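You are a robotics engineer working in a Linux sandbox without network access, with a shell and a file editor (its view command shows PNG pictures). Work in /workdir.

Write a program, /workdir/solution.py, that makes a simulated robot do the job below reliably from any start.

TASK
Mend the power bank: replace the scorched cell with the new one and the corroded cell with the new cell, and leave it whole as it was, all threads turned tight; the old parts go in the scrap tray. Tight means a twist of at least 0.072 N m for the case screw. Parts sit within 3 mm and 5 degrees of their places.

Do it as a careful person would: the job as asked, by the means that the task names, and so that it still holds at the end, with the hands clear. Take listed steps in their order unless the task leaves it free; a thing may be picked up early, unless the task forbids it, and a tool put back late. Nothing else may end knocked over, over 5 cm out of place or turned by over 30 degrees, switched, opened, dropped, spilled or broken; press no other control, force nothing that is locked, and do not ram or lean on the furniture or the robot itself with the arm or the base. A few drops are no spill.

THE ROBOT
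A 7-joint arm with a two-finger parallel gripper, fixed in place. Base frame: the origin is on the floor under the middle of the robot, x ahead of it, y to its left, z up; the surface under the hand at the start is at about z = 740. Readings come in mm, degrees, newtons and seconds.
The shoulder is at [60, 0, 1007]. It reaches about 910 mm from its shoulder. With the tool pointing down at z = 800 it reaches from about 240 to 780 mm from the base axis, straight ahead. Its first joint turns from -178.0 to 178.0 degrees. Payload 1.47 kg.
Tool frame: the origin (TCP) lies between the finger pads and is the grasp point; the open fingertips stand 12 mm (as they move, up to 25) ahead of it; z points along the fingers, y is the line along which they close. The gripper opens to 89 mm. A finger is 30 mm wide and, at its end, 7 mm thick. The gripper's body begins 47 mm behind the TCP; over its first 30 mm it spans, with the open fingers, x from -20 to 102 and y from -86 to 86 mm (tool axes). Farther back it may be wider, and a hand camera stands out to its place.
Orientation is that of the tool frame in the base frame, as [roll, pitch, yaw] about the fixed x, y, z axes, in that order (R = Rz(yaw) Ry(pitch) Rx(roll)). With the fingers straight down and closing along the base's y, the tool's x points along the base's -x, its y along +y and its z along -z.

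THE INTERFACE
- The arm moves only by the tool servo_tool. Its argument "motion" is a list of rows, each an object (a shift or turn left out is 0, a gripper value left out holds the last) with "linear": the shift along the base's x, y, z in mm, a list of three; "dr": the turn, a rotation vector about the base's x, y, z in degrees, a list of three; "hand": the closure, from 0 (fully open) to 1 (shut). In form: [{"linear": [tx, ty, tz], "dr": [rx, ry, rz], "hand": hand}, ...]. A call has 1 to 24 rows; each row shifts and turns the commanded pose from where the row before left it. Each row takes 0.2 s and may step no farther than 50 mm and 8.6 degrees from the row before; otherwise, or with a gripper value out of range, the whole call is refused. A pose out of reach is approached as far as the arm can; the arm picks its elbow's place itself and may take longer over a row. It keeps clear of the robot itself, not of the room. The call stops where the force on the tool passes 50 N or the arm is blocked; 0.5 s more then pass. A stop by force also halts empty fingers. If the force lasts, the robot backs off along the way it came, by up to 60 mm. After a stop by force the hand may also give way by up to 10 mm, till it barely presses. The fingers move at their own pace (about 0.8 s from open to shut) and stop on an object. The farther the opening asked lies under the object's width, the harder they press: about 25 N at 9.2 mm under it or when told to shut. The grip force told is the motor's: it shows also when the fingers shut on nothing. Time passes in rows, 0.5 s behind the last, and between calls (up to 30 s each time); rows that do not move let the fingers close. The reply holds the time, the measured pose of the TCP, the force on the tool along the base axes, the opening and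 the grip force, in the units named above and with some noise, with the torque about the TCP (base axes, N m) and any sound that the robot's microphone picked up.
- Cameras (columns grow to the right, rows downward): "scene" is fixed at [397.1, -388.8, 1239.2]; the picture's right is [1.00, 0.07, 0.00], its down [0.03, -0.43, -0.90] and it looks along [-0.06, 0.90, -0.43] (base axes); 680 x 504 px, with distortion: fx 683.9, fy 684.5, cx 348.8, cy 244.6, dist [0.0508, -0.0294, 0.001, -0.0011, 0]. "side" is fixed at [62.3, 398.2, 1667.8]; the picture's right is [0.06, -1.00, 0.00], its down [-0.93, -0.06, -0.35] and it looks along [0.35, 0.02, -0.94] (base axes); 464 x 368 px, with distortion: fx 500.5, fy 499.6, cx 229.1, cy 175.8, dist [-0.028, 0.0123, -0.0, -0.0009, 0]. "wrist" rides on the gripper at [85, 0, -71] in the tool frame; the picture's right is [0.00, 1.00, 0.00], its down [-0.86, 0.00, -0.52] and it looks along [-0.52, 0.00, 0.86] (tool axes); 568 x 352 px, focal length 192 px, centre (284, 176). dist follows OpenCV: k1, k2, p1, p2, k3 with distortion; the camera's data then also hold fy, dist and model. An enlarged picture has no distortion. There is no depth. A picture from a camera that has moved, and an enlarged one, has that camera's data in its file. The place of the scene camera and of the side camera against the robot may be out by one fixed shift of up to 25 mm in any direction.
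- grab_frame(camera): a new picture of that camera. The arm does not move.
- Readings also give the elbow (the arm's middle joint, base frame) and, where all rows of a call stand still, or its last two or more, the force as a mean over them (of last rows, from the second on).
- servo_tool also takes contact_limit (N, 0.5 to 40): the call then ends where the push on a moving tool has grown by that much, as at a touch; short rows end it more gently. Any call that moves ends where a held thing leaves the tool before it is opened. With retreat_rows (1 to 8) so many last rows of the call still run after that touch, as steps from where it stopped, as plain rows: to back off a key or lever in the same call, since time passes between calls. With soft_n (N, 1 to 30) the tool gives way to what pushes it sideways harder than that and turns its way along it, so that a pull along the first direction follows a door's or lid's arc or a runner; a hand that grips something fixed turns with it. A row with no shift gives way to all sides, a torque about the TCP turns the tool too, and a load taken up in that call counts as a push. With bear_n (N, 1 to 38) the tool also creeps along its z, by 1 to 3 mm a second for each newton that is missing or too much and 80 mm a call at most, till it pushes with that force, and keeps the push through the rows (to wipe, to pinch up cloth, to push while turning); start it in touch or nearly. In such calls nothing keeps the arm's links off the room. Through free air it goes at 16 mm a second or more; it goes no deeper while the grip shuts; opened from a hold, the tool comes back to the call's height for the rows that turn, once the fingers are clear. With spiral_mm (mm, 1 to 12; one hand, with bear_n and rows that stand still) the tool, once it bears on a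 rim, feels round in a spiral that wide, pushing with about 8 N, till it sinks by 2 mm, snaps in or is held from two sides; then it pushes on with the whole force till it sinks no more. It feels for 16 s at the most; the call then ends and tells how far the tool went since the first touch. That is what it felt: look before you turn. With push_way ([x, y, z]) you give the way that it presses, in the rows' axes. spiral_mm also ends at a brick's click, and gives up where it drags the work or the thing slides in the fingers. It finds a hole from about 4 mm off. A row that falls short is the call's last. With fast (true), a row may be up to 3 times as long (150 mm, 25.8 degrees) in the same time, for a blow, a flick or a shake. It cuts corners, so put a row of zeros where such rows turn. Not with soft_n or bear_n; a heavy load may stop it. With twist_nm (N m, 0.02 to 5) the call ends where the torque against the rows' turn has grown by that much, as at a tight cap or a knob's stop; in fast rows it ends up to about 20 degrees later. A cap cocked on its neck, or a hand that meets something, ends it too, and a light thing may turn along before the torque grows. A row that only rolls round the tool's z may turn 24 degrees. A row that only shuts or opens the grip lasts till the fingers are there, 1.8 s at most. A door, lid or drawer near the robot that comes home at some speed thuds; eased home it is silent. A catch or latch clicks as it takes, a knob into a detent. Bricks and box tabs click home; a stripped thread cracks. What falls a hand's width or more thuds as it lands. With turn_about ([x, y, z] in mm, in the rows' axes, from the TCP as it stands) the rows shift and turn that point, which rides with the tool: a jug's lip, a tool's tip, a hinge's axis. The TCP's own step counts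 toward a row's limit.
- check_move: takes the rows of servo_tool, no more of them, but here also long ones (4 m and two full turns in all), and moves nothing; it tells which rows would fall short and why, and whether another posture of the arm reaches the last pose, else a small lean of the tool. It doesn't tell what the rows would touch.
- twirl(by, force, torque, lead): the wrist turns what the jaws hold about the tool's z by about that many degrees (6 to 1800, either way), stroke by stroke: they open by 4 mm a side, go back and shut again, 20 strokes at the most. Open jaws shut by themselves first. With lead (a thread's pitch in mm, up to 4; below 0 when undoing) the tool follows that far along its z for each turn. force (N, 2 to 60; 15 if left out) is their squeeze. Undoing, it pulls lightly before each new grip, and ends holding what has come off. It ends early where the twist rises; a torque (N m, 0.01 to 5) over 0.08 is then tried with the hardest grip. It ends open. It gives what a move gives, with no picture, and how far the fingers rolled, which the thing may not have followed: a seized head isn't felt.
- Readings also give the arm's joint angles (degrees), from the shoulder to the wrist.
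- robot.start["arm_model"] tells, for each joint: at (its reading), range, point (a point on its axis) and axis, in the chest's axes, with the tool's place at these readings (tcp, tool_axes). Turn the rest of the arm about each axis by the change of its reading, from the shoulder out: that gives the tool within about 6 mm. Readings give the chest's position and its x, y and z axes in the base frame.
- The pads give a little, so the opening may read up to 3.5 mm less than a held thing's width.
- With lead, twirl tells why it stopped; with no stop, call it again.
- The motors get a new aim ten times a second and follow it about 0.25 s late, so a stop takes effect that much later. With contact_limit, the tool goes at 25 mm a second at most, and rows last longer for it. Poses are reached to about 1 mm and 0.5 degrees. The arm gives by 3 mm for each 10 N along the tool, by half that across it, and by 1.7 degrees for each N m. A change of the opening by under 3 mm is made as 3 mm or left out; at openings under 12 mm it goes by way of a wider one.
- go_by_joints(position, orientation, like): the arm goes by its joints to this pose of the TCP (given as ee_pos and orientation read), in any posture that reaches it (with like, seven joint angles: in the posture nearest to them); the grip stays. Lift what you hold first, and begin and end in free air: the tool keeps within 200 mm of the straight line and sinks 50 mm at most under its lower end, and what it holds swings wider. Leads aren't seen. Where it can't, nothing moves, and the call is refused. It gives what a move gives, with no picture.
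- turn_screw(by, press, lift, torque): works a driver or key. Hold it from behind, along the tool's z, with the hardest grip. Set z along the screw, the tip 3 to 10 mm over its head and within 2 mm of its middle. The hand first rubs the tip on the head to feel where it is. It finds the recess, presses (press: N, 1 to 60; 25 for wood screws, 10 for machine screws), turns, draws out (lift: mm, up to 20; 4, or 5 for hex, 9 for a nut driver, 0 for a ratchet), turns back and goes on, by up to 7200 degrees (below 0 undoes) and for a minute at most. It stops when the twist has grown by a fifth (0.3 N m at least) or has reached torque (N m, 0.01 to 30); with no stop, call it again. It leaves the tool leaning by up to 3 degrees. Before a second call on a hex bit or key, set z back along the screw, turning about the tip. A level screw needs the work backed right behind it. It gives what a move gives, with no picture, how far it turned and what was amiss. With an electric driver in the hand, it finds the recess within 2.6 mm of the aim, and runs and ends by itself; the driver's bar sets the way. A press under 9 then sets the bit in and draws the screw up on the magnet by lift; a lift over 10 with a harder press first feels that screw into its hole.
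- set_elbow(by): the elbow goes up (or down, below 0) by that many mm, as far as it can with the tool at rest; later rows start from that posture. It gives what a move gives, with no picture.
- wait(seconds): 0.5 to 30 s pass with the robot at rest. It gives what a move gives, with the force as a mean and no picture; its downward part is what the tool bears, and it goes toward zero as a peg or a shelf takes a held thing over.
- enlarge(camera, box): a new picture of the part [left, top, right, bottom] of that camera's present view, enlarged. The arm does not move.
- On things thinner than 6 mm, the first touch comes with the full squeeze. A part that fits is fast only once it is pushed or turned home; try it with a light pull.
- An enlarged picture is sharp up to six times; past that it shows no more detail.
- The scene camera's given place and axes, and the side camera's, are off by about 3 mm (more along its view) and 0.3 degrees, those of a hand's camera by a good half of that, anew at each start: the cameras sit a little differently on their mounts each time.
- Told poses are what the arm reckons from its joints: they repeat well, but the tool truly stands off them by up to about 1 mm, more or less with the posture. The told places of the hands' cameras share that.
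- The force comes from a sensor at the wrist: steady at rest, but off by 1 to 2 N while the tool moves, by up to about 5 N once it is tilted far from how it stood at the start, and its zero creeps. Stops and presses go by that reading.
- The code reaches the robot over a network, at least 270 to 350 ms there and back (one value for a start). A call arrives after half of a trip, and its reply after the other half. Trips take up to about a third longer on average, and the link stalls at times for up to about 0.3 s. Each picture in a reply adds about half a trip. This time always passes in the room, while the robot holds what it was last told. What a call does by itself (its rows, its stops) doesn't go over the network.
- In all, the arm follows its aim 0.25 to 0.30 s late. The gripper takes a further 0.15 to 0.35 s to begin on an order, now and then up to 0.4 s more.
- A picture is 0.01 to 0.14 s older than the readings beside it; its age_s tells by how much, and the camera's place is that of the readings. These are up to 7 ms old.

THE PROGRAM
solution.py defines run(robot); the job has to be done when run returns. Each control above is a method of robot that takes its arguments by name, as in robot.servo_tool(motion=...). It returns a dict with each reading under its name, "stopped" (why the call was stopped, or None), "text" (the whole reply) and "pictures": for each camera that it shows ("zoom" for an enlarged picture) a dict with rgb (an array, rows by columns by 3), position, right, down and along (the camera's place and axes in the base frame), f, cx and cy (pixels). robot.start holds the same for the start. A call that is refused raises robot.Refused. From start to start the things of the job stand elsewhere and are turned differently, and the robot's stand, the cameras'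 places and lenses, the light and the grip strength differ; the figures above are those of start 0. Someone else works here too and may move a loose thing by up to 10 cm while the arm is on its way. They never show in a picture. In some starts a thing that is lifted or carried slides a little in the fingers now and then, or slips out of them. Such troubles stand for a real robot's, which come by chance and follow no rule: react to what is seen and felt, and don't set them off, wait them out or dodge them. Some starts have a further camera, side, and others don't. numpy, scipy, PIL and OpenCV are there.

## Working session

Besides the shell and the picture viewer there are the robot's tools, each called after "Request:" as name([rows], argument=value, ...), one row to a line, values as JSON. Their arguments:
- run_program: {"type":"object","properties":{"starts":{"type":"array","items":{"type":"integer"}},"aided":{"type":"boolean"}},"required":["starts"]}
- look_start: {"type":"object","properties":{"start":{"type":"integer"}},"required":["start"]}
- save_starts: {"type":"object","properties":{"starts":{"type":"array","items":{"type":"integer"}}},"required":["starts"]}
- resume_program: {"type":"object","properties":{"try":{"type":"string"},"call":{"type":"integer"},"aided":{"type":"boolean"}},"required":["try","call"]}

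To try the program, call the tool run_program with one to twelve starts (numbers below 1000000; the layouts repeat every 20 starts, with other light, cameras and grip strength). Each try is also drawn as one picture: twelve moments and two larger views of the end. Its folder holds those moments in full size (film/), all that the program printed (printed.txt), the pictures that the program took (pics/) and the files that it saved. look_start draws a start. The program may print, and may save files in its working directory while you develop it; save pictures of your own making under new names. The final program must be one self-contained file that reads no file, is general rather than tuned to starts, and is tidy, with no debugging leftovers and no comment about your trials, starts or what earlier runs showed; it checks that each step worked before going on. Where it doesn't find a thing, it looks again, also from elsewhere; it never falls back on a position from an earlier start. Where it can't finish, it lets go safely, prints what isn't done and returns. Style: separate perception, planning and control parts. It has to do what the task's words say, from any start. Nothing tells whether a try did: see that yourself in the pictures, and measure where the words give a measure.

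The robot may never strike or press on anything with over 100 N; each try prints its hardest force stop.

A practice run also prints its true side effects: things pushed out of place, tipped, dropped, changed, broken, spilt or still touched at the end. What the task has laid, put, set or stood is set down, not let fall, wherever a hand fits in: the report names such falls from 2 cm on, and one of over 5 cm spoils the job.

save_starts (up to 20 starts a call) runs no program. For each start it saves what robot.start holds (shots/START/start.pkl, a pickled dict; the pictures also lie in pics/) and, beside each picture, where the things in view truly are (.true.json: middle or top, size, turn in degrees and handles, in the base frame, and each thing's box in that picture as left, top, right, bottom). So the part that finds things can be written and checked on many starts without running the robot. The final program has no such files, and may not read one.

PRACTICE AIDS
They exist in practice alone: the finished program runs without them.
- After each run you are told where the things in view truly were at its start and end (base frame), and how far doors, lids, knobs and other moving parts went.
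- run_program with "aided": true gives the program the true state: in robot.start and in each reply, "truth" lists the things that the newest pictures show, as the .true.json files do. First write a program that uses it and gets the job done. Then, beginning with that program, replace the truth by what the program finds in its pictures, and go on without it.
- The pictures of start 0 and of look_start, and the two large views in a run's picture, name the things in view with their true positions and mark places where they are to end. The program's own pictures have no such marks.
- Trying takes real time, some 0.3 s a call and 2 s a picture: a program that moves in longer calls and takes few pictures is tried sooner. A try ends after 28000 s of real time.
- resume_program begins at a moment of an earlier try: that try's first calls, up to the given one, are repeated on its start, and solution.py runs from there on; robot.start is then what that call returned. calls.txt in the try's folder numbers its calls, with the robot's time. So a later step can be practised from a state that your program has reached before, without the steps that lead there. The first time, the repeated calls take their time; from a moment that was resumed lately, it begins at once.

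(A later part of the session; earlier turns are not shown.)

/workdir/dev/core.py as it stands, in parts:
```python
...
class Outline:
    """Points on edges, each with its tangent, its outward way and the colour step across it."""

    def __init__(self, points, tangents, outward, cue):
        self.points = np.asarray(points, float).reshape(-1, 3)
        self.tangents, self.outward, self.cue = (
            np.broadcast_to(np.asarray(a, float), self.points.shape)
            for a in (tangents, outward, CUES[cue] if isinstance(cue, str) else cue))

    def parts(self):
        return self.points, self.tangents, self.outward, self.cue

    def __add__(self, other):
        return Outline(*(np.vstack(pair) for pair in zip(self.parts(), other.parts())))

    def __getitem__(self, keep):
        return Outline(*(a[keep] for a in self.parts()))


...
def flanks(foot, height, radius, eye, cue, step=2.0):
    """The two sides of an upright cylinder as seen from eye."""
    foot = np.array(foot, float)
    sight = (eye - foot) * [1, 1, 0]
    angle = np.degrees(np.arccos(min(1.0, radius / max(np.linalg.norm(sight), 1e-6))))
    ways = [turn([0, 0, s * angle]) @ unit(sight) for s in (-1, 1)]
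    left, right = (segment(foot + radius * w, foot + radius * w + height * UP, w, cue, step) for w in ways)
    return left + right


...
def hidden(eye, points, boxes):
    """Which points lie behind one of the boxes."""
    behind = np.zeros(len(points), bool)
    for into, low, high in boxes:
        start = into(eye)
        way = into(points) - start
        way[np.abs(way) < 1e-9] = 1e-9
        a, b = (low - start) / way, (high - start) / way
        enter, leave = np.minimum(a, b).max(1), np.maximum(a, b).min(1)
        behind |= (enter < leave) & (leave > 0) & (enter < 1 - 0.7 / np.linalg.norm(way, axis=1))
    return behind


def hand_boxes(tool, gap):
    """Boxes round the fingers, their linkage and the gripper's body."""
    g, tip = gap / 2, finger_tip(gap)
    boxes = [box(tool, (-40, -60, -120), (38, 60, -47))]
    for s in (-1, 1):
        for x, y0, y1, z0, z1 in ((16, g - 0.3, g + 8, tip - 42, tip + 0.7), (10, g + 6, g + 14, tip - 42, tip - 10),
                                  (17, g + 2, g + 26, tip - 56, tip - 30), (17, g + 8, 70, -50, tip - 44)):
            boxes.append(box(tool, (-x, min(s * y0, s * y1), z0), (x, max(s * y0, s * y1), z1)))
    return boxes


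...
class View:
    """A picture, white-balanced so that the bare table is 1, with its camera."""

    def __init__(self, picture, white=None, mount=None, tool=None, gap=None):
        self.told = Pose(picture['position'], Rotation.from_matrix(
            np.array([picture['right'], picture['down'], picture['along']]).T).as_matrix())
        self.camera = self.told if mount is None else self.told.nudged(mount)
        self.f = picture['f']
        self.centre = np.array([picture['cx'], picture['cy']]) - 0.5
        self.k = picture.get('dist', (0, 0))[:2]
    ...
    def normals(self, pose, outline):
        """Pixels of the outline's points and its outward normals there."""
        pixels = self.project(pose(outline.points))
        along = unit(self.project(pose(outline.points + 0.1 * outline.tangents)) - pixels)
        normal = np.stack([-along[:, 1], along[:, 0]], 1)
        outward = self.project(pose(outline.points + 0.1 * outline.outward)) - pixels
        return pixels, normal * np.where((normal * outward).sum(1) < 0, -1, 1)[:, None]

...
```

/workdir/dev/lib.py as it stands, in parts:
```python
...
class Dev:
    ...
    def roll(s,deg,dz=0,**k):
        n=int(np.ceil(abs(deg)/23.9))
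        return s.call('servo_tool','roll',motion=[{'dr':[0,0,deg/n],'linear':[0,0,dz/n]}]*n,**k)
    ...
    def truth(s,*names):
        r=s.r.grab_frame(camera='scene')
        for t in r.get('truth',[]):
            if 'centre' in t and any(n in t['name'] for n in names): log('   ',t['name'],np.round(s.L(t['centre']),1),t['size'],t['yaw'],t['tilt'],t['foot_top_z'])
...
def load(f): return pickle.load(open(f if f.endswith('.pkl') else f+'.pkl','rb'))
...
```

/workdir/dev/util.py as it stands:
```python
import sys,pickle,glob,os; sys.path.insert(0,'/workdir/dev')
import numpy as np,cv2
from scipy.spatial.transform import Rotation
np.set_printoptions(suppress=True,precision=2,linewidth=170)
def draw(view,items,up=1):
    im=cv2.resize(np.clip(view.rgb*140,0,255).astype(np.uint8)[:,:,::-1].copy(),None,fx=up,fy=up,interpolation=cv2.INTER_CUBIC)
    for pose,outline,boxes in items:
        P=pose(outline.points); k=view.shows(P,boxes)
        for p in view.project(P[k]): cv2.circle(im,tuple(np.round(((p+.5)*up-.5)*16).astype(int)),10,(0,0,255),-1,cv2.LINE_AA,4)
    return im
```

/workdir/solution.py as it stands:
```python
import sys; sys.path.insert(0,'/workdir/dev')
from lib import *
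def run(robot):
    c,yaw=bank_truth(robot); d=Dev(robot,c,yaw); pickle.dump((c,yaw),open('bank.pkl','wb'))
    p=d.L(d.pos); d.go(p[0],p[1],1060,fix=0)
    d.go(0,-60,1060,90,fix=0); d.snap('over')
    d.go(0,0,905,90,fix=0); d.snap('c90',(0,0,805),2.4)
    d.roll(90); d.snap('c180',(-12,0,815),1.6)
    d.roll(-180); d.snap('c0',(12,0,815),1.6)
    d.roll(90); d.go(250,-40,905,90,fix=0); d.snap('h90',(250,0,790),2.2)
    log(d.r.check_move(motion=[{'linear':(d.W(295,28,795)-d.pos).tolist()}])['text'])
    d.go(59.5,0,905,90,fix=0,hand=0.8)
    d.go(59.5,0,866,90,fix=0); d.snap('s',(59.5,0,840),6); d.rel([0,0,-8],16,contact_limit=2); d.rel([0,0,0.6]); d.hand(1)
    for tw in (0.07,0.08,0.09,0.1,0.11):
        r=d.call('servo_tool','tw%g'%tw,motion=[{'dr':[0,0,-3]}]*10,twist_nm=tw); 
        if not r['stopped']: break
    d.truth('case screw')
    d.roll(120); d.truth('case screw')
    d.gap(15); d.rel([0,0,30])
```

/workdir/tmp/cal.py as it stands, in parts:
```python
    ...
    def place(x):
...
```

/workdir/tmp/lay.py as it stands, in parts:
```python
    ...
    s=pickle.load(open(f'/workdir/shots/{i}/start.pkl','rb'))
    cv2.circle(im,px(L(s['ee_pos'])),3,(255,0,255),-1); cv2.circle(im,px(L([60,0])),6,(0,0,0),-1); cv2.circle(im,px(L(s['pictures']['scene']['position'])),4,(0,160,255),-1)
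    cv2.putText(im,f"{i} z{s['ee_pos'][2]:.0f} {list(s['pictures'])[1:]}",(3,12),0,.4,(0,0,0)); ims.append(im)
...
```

View /workdir/tmp/a.png

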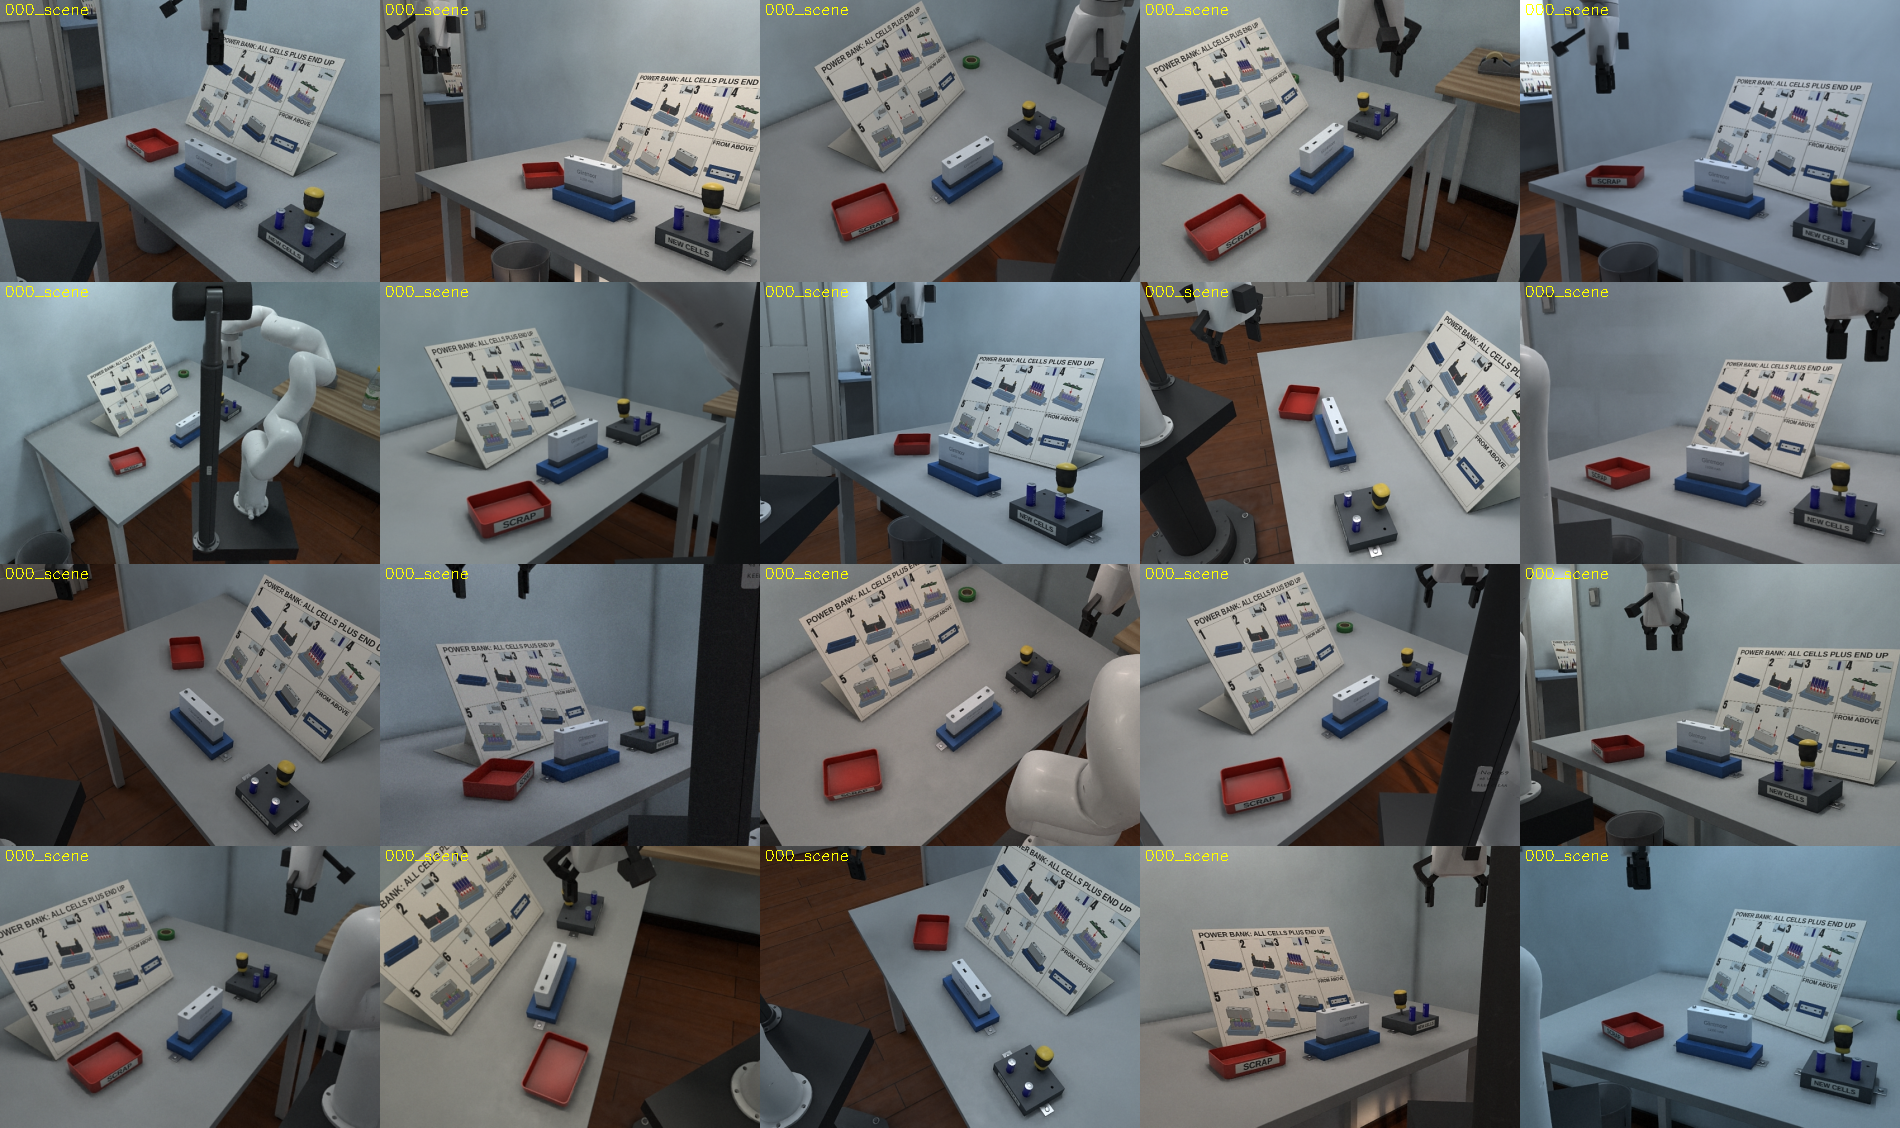

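```bash
mkdir -p /workdir/src && cd /workdir/src && cat > a_geometry.py <<'E'
"""Mends the power bank: opens it, changes the two bad cells, closes it and tightens its screws.

The file has five parts: geometry, perception, planning, control and the job itself.
Lengths are in mm, angles in degrees, forces in N and torques in N m.
"""
import cv2
import numpy as np
from scipy.ndimage import gaussian_filter1d, map_coordinates
from scipy.spatial.transform import Rotation


class Trouble(Exception):
    """A step that cannot be finished."""


# ======================================================================================================================
# Geometry
# ======================================================================================================================

UP = np.array([0.0, 0.0, 1.0])


def turn(vector):
    """Rotation matrix of a rotation vector."""
    return Rotation.from_rotvec(np.array(vector, float), degrees=True).as_matrix()


def turn_of(matrix):
    return Rotation.from_matrix(matrix).as_rotvec(degrees=True)


def length(v):
    return float(np.linalg.norm(v))


def unit(v):
    v = np.asarray(v, float)
    return v / np.maximum(np.linalg.norm(v, axis=-1, keepdims=True), 1e-9)


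def wrap(angle, period=360.0):
    return (angle + period / 2) % period - period / 2


def bearing(v):
    return float(np.degrees(np.arctan2(v[1], v[0])))


class Pose:
    """A rigid frame: origin p and axes R (columns). Calling it maps points out of the frame."""

    def __init__(self, p=(0, 0, 0), R=None):
        self.p = np.array(p, float)
        self.R = np.eye(3) if R is None else np.array(R, float)

    @staticmethod
    def level(p, yaw):
        return Pose(p, turn([0, 0, yaw]))

    @staticmethod
    def down(p, yaw):
        """The tool with its fingers straight down and its camera towards yaw."""
        return Pose(p, turn([0, 0, yaw]) @ turn([180, 0, 0]))

    def __call__(self, points):
        return np.asarray(points, float) @ self.R.T + self.p

    def __mul__(self, other):
        return Pose(self(other.p), self.R @ other.R)

    def inv(self):
        return Pose(-self.R.T @ self.p, self.R.T)

    def shifted(self, d):
        """Moved along the outer frame's axes."""
        return Pose(self.p + d, self.R)

    def raised(self, dz):
        return self.shifted(dz * UP)

    def at_height(self, z):
        return self.raised(z - self.p[2])

    def nudged(self, shift, spin=(0, 0, 0)):
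        """Moved and turned in its own axes."""
        return self * Pose(shift, turn(spin))

    def swung(self, spin, about):
        """Turned in the outer frame's axes round a point."""
        R = turn(spin)
        return Pose(about + R @ (self.p - about), R @ self.R)

    @property
    def yaw(self):
        return bearing(self.R[:, 0])

    @property
    def tilt(self):
        return float(np.degrees(np.arccos(min(1.0, abs(self.R[2, 2])))))


# The robot.
SHOULDER = np.array([60.0, 0.0, 1007.0])
TABLE = 740.0
WIDEST = 88.9
CAMERA = Pose((85, 0, -71), np.array([(0, 1, 0), (-0.856, 0, -0.517), (-0.517, 0, 0.856)]).T)

# The power bank, in a frame on the table under its middle: x along it, y away from the robot.
FIXTURE_HALF, FIXTURE_TOP = (88.3, 34.3), 26.0
DECK = 40.0
POST_TOP = 76.0
STANDOFF_TOP, STANDOFF_RADIUS = 92.0, 4.0
SCREWS = (-59.4, 59.4)
SOCKETS = (-42.4, -21.2, 0.0, 21.2, 42.4)
SOCKET_FLOOR = 10.0

# The loose parts, each in a frame at the middle of its underside.
COVER_HALF, COVER_HEIGHT = (70.0, 16.0), 56.0
PORT, PORT_HALF = 30.2, (6.5, 2.6)
BOARD_HALF, BOARD_THICKNESS, BOARD_HOLE = (66.0, 12.0), 1.6, 5.3
COIL_WIDTH = 13.0
CELL_RADIUS, CELL_LENGTH = 8.0, 65.0
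HEAD_RADIUS, HEAD_HEIGHT, PITCH, THREAD_TURNS = 4.5, 4.0, 0.8, 6.0
DRIVER_LENGTH, SHANK_RADIUS = 97.0, 3.0
HOLDER_HALF, HOLDER_TOP = (60.0, 50.0), 30.0
TRAY_HALF, TRAY_TOP, TRAY_FLOOR = (65.0, 50.0), 30.0, 2.0


def finger_tip(gap):
    """How far the fingertips stand ahead of the TCP at this opening."""
    return float(np.interp(gap, (0, 9, 24, 40, 55, 70, WIDEST), (24.7, 25.2, 25.2, 24.2, 22.4, 19.0, 12.0)))


E
cat > b_vision.py <<'E'
# ======================================================================================================================
# Perception: pictures, outlines and the two ways of matching them
# ======================================================================================================================

CUES = {
    'light': (1 / 3, 1 / 3, 1 / 3),
    'dark': (-1 / 3, -1 / 3, -1 / 3),
    'blue': (-1.0, 0.0, 1.0),
    'green': (-0.6, 1.0, -0.4),
    'yellow': (0.6, 0.4, -1.0),
    'red': (1.0, -0.6, -0.4),
    'any': (0.0, 0.0, 0.0),
}


def ramp(value, low, high):
    return np.clip((value - low) / (high - low), 0, 1)


def evidence(rgb, colour):
    """From 0 to 1: how surely white-balanced pixels have this colour."""
    r, g, b = np.moveaxis(rgb, -1, 0)

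    def over(one, other):
        return (one - other) / (one + other + 0.03)

    return {
        'blue': lambda: ramp(over(b, r), 0.15, 0.28),
        'red': lambda: ramp(over(r, g), 0.27, 0.37),
        'green': lambda: ramp(over(g, r), 0.08, 0.18) * ramp(over(g, b), 0.04, 0.12),
        'yellow': lambda: ramp(over(g, b), 0.2, 0.32) * ramp(over(g, r), -0.2, -0.14),
        'dark': lambda: ramp(-(r + g + b) / 3, -0.7, -0.55) * ramp(-np.abs(over(b, r)), -0.25, -0.15),
    }[colour]()


class Outline:
    """Points on edges, each with its tangent, its outward way and the colour step across it."""

    def __init__(self, points, tangents, outward, cue):
        self.points = np.asarray(points, float).reshape(-1, 3)
        self.tangents, self.outward, self.cue = (
            np.broadcast_to(np.asarray(a, float), self.points.shape)
            for a in (tangents, outward, CUES[cue] if isinstance(cue, str) else cue))

    def parts(self):
        return self.points, self.tangents, self.outward, self.cue

    def __add__(self, other):
        return Outline(*(np.vstack(pair) for pair in zip(self.parts(), other.parts())))

    def __getitem__(self, keep):
        return Outline(*(a[keep] for a in self.parts()))

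    def facing(self, eye, towards=True):
        return self[((self.outward * (eye - self.points)).sum(1) > 0) == towards]


def joined(outlines):
    return Outline(*(np.vstack(parts) for parts in zip(*(outline.parts() for outline in outlines))))


def segment(a, b, outward, cue, step=2.0):
    a, b = np.array(a, float), np.array(b, float)
    n = max(2, int(length(b - a) / step))
    return Outline(a + np.outer((np.arange(n) + 0.5) / n, b - a), unit(b - a), outward, cue)


def rectangle(centre, half, cue, trim=1.0, step=2.0):
    (x, y, z), (a, b) = centre, half
    return joined(segment((x - a + trim, y + s * b, z), (x + a - trim, y + s * b, z), (0, s, 0), cue, step)
                  + segment((x + s * a, y - b + trim, z), (x + s * a, y + b - trim, z), (s, 0, 0), cue, step)
                  for s in (-1, 1))


def circle(centre, radius, cue, n=24):
    a = np.arange(n) * 2 * np.pi / n
    outward = np.stack([np.cos(a), np.sin(a), 0 * a], 1)
    return Outline(centre + radius * outward, np.cross(UP, outward), outward, cue)


def flanks(foot, height, radius, eye, cue, step=2.0):
    """The two sides of an upright cylinder as seen from eye."""
    foot = np.array(foot, float)
    sight = (eye - foot) * [1, 1, 0]
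    angle = np.degrees(np.arccos(min(1.0, radius / max(length(sight), 1e-6))))
    ways = [turn([0, 0, s * angle]) @ unit(sight) for s in (-1, 1)]
    return joined(segment(foot + radius * w, foot + radius * w + height * UP, w, cue, step) for w in ways)


def box(pose, low, high):
    return pose.inv(), np.array(low, float), np.array(high, float)


def hidden(eye, points, boxes):
    """Which points lie behind one of the boxes."""
    behind = np.zeros(len(points), bool)
    for into, low, high in boxes:
        start = into(eye)
        way = into(points) - start
        way[np.abs(way) < 1e-9] = 1e-9
        a, b = (low - start) / way, (high - start) / way
        enter, leave = np.minimum(a, b).max(1), np.maximum(a, b).min(1)
        behind |= (enter < leave) & (leave > 0) & (enter < 1 - 0.7 / np.linalg.norm(way, axis=1))
    return behind


def hand_boxes(tool, gap):
    """Boxes round the fingers, their linkage and the gripper's body."""
    g, tip = gap / 2, finger_tip(gap)
    boxes = [box(tool, (-40, -60, -120), (38, 60, -47))]
    for s in (-1, 1):
        for x, y0, y1, z0, z1 in ((16, g - 0.3, g + 8, tip - 42, tip + 0.7), (10, g + 6, g + 14, tip - 42, tip - 10),
                                  (17, g + 2, g + 26, tip - 56, tip - 30), (17, g + 8, 70, -50, tip - 44)):
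            boxes.append(box(tool, (-x, min(s * y0, s * y1), z0), (x, max(s * y0, s * y1), z1)))
    return boxes


class View:
    """A picture, white-balanced so that the bare table is 1, with its camera."""

    def __init__(self, picture, white=None, mount=np.zeros(6), tool=None, gap=None):
        self.told = Pose(picture['position'], Rotation.from_matrix(
            np.array([picture['right'], picture['down'], picture['along']]).T).as_matrix())
        self.camera = self.told.nudged(mount[:3], mount[3:])
        self.f = picture['f']
        self.centre = np.array([picture['cx'], picture['cy']]) - 0.5
        self.k = picture.get('dist', (0, 0))[:2]
        self.raw = np.asarray(picture['rgb'], np.float32)
        if white is None:
            brightness = self.raw.sum(-1)
            white = np.median(self.raw[brightness >= np.percentile(brightness, 65)], axis=0)
        self.rgb = self.raw / np.maximum(white, 1)
        self.size = np.array(self.raw.shape[1::-1])
        self.tool = tool
        self.boxes = [] if tool is None else hand_boxes(tool, gap)

    def project(self, points, camera=None):
        local = (camera or self.camera).inv()(points)
        flat = local[..., :2] / np.maximum(local[..., 2:], 1e-3)
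        r2 = np.minimum((flat ** 2).sum(-1, keepdims=True), 1.0)
        return self.centre + self.f * flat * (1 + self.k[0] * r2 + self.k[1] * r2 ** 2)

    def shows(self, points, boxes=()):
        pixels = self.project(points)
        inside = np.all((pixels > 2) & (pixels < self.size - 3), axis=-1)
        return inside & ~hidden(self.camera.p, points, self.boxes + list(boxes))

    def colours(self, pixels, image=None):
        image = self.rgb if image is None else image
        where = [pixels[..., 1], pixels[..., 0]]
        return np.stack([map_coordinates(image[..., c], where, order=1, mode='nearest') for c in range(3)], -1)

    def from_above(self, centre, radius, step):
        """The level plane through centre as a map: its points, their colours and which of them are in sight."""
        axis = np.arange(-radius, radius + step / 2, step)
        points = np.stack(np.meshgrid(axis, axis, [0.0]), -1)[:, :, 0] + centre
        spread = 0.4 * step * self.f / length(centre - self.camera.p)
        smooth = cv2.GaussianBlur(self.rgb, (0, 0), max(0.5, spread))
        seen = self.shows(points.reshape(-1, 3)).reshape(points.shape[:2])
        return points, self.colours(self.project(points), smooth), seen

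    def normals(self, pose, outline):
        """Pixels of the outline's points and its outward normals there."""
        pixels = self.project(pose(outline.points))
        along = unit(self.project(pose(outline.points + 0.1 * outline.tangents)) - pixels)
        normal = np.stack([-along[:, 1], along[:, 0]], 1)
        outward = self.project(pose(outline.points + 0.1 * outline.outward)) - pixels
        return pixels, normal * np.where((normal * outward).sum(1) < 0, -1, 1)[:, None]

    def edges(self, pose, outline, reach):
        """The best colour step within reach of each outline point: its pixel, normal, weight and pixels per mm."""
        pixels, normal = self.normals(pose, outline)
        scale = self.f / np.linalg.norm(pose(outline.points) - self.camera.p, axis=1)
        span = np.maximum(reach * scale, 1.5)
        steps = np.arange(-2 * np.ceil(span.max()) - 6, 2 * np.ceil(span.max()) + 7) / 2
        line = pixels[:, None] + steps[None, :, None] * normal[:, None]
        side = np.stack([-normal[:, 1], normal[:, 0]], 1)[:, None]
        profile = sum(self.colours(line + k * side) for k in (-1, 0, 1)) / 3
        slope = -2 * gaussian_filter1d(profile, 1.8, axis=1, order=1, mode='nearest')
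        strength = np.where(outline.cue.any(1)[:, None], (slope * outline.cue[:, None]).sum(-1),
                            np.sqrt((slope ** 2).mean(-1)))
        peak = (strength >= np.roll(strength, 1, 1)) & (strength >= np.roll(strength, -1, 1))
        near = np.clip(1 - 0.6 * (steps / span[:, None]) ** 2, 0, 1) * (np.abs(steps) <= span[:, None])
        merit = np.sqrt(np.maximum(strength, 0)) * near * peak
        best = np.clip(merit.argmax(1), 1, len(steps) - 2)
        before, top, after = (strength[np.arange(len(best)), best + k] for k in (-1, 0, 1))
        offset = steps[best] + 0.25 * np.clip((before - after) / np.minimum(before - 2 * top + after, -1e-9), -1, 1)
        weight = ramp(top, 0.006, 0.026) * (merit.max(1) > 0)
        return pixels + offset[:, None] * normal, normal, weight, scale


def fit(place, sigma, reaches=(3.0, 1.5, 0.8, 0.6), start=None):
    """Fits outlines to the edges in pictures by the parameters x, each of them held to 0 by its sigma.

    place(x) lists (view, camera, pose, outline, boxes that hide it). Returns x and the share of edge points met.
    """
    sigma = np.array(sigma, float)
    x = np.zeros(len(sigma)) if start is None else np.array(start, float)
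    share = 0.0
    for reach in reaches:
        found = {}
        for k, (view, camera, pose, outline, boxes) in enumerate(place(x)):
            view.camera = camera
            outline = outline[view.shows(pose(outline.points), boxes)]
            if len(outline.points):
                found[k] = (outline.points, *view.edges(pose, outline, reach))
        if sum(len(f[0]) for f in found.values()) < 8:
            return x, 0.0

        def misses(x):
            placed = place(x)
            return np.concatenate([
                ((placed[k][0].project(placed[k][2](points), placed[k][1]) - pixels) * normal).sum(1) / scale
                for k, (points, pixels, normal, _, scale) in found.items()])

        weight = np.concatenate([f[3] for f in found.values()])
        miss = misses(x)
        slope = np.stack([(misses(x + 0.01 * e) - miss) / 0.01 for e in np.eye(len(x))], 1)
        for _ in range(4):
            w = np.sqrt(weight / (1 + (miss / (0.3 * reach)) ** 2)) / 0.4
            x = x - np.linalg.lstsq(np.vstack([slope * w[:, None], np.diag(1 / sigma)]),
                                    np.concatenate([miss * w, x / sigma]), rcond=None)[0]
            miss = misses(x)
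        share = float(np.mean((np.abs(miss) < reach) & (weight > 0.2)))
    return x, share


def fit_pose(views, guess, model, sigma, reaches=(3.0, 1.5, 0.8, 0.6), about=(0, 0, 0)):
    """Refines a thing's pose. model(eye) gives its outline; sigma holds three shifts and three turns round about."""
    outlines = [model(guess.inv()(view.camera.p)) for view in views]

    def pose(x):
        return guess.nudged(about + x[:3], x[3:]).nudged(np.negative(about))

    x, share = fit(lambda x: [(v, v.camera, pose(x), o, ()) for v, o in zip(views, outlines)], sigma, reaches)
    return pose(x), share


def search(view, centre, radius, colour, pattern, size, step=2.0, yaws=range(0, 180, 3), count=1):
    """The best places, within radius of centre and at its height, for a pattern of one colour: (score, pose) each.

    pattern(x, y) is above 0 where the colour belongs and below 0 where it must not be; size is its radius.
    """
    points, rgb, seen = view.from_above(np.asarray(centre, float), radius + size, step)
    found = (evidence(rgb, colour) * seen).astype(np.float32)
    axis = np.arange(-np.ceil(size / step), np.ceil(size / step) + 1) * step
    x, y = np.meshgrid(axis, axis)
    scores = []
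    for yaw in np.radians(yaws):
        signs = pattern(x * np.cos(yaw) + y * np.sin(yaw), y * np.cos(yaw) - x * np.sin(yaw))
        kernel = (signs > 0) / np.sum(signs > 0) - (signs < 0) / np.sum(signs < 0)
        scores.append(cv2.filter2D(found, -1, kernel.astype(np.float32), borderType=cv2.BORDER_CONSTANT))
    best = np.where(np.linalg.norm(points - centre, axis=-1) <= radius, np.max(scores, 0), -1)
    places = []
    for _ in range(count):
        i, j = np.unravel_index(best.argmax(), best.shape)
        places.append((float(best[i, j]), Pose.level(points[i, j], yaws[int(np.argmax([s[i, j] for s in scores]))])))
        best[np.linalg.norm(points - points[i, j], axis=-1) < size] = -1
    return places


def slab(half, rim, hollow=(0, 0)):
    """The pattern of a rectangle with a bare rim round it, and its radius."""
    def pattern(x, y):
        beyond = np.maximum(np.abs(x) - half[0], np.abs(y) - half[1])
        inside = (beyond <= 0) & ((np.abs(x) >= hollow[0]) | (np.abs(y) >= hollow[1]))
        return 1.0 * inside - ((beyond > 0) & (beyond <= rim))
    return pattern, length(np.add(half, rim))


E
cat > ../dev/build.py <<'E'
import sys,glob
src=''.join(open(f).read() for f in sorted(glob.glob('/workdir/src/*.py')))
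open('/workdir/dev/sol.py','w').write(src)
if len(sys.argv)>1 and sys.argv[1]=='final': open('/workdir/solution.py','w').write(src)
elif len(sys.argv)>1: open('/workdir/solution.py','w').write(src+'\n\n'+open('/workdir/dev/hooks.py').read()+''.join('\n\n'+open(f).read() for f in sys.argv[2:]))
E
cd /workdir && python3 dev/build.py && cat > tmp/t1.py <<'E'
import sys,time; sys.path.insert(0,'/workdir/dev'); sys.path.insert(0,'/workdir/tmp')
from util import *; from sol import *; from truth import truth
for i in range(20):
    s=pickle.load(open(f'/workdir/shots/{i}/start.pkl','rb')); c=[t for t in truth(i) if t['name']=='top cover'][0]
    out=[];t=time.time()
    for n,p in s['pictures'].items():
        v=View(p)
        r=search(v,(60,0,TABLE+18),800,'blue',*slab(FIXTURE_HALF,40),step=6,yaws=range(0,180,15),count=2)
        out.append(n+' '+' '.join(f"{sc:.2f}({length(q.p[:2]-c['centre'][:2]):.0f},{wrap(q.yaw-c['yaw'],180):.0f})" for sc,q in r))
    print(i,' | '.join(out),round(time.time()-t,1))
E
python3 tmp/t1.py
```

```text
0 scene 0.66(8,15) 0.14(245,-45) | wrist 0.28(21,-15) 0.12(256,-15) | side 0.41(13,-15) 0.10(243,15) 0.3
1 scene 0.80(12,0) 0.20(237,-15) | wrist 0.45(20,0) 0.00(627,-45) | side 0.30(11,0) 0.06(204,75) 0.3
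2 scene 0.55(13,-15) 0.14(268,45) | wrist 0.49(18,15) 0.16(368,30) | side 0.25(1,0) 0.13(331,45) 0.3
3 scene 0.59(13,-15) 0.18(337,30) | wrist 0.49(4,0) 0.13(254,45) | side 0.31(17,15) 0.06(152,-15) 0.3
4 scene 0.84(11,0) 0.19(238,-15) | wrist 0.47(29,-15) 0.13(226,-45) | side 0.40(15,-15) 0.10(222,-15) 0.3
5 scene 0.54(20,-15) 0.15(261,45) | wrist 0.41(22,15) 0.16(329,15) | side 0.17(32,-30) 0.07(312,15) 0.3
6 scene 0.71(2,0) 0.27(342,30) | wrist 0.59(16,0) 0.15(271,-45) | side 0.43(19,15) 0.15(342,-60) 0.3
7 scene 0.79(9,0) 0.27(398,-45) | wrist 0.38(19,-15) 0.14(315,30) | side 0.33(17,15) 0.08(258,15) 0.3
8 scene 0.49(5,0) 0.12(289,15) | wrist 0.50(4,0) 0.11(247,45) | side 0.21(6,0) 0.10(305,-45) 0.3
9 scene 0.87(8,0) 0.20(236,-15) | wrist 0.30(47,45) 0.15(285,-15) | side 0.24(8,0) 0.07(331,75) 0.3
10 scene 0.54(16,15) 0.13(274,15) | wrist 0.51(24,-15) 0.12(310,15) | side 0.39(3,0) 0.09(276,-15) 0.3
11 scene 0.79(7,0) 0.33(384,30) | wrist 0.39(7,0) 0.11(316,-30) | side 0.44(1,0) 0.12(379,-45) 0.3
12 scene 0.52(4,0) 0.20(440,-75) | wrist 0.52(12,0) 0.08(154,0) | side 0.29(4,0) 0.13(361,0) 0.3
13 scene 0.63(6,-15) 0.19(327,30) | wrist 0.47(22,15) 0.19(278,15) | side 0.29(0,0) 0.14(385,45) 0.3
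14 scene 0.78(2,0) 0.24(206,-45) | wrist 0.37(6,0) 0.12(408,-90) | side 0.37(7,0) 0.17(269,0) 0.3
15 scene 0.59(12,0) 0.19(332,0) | wrist 0.54(10,0) 0.08(158,0) | side 0.35(4,0) 0.18(453,0) 0.3
16 scene 0.44(8,0) 0.12(321,-30) | wrist 0.39(2,0) 0.09(241,45) | side 0.24(4,0) 0.08(275,-45) 0.3
17 scene 0.49(10,15) 0.14(235,15) | wrist 0.50(21,-15) 0.09(152,-15) | side 0.44(10,0) 0.09(234,15) 0.3
18 scene 0.82(9,0) 0.35(380,30) | wrist 0.49(8,0) 0.12(196,-45) | side 0.26(7,0) 0.13(324,-45) 0.3
19 scene 0.87(0,0) 0.20(285,0) | wrist 0.41(19,-15) 0.14(279,-30) | side 0.40(0,0) 0.11(274,-30) 0.3
```

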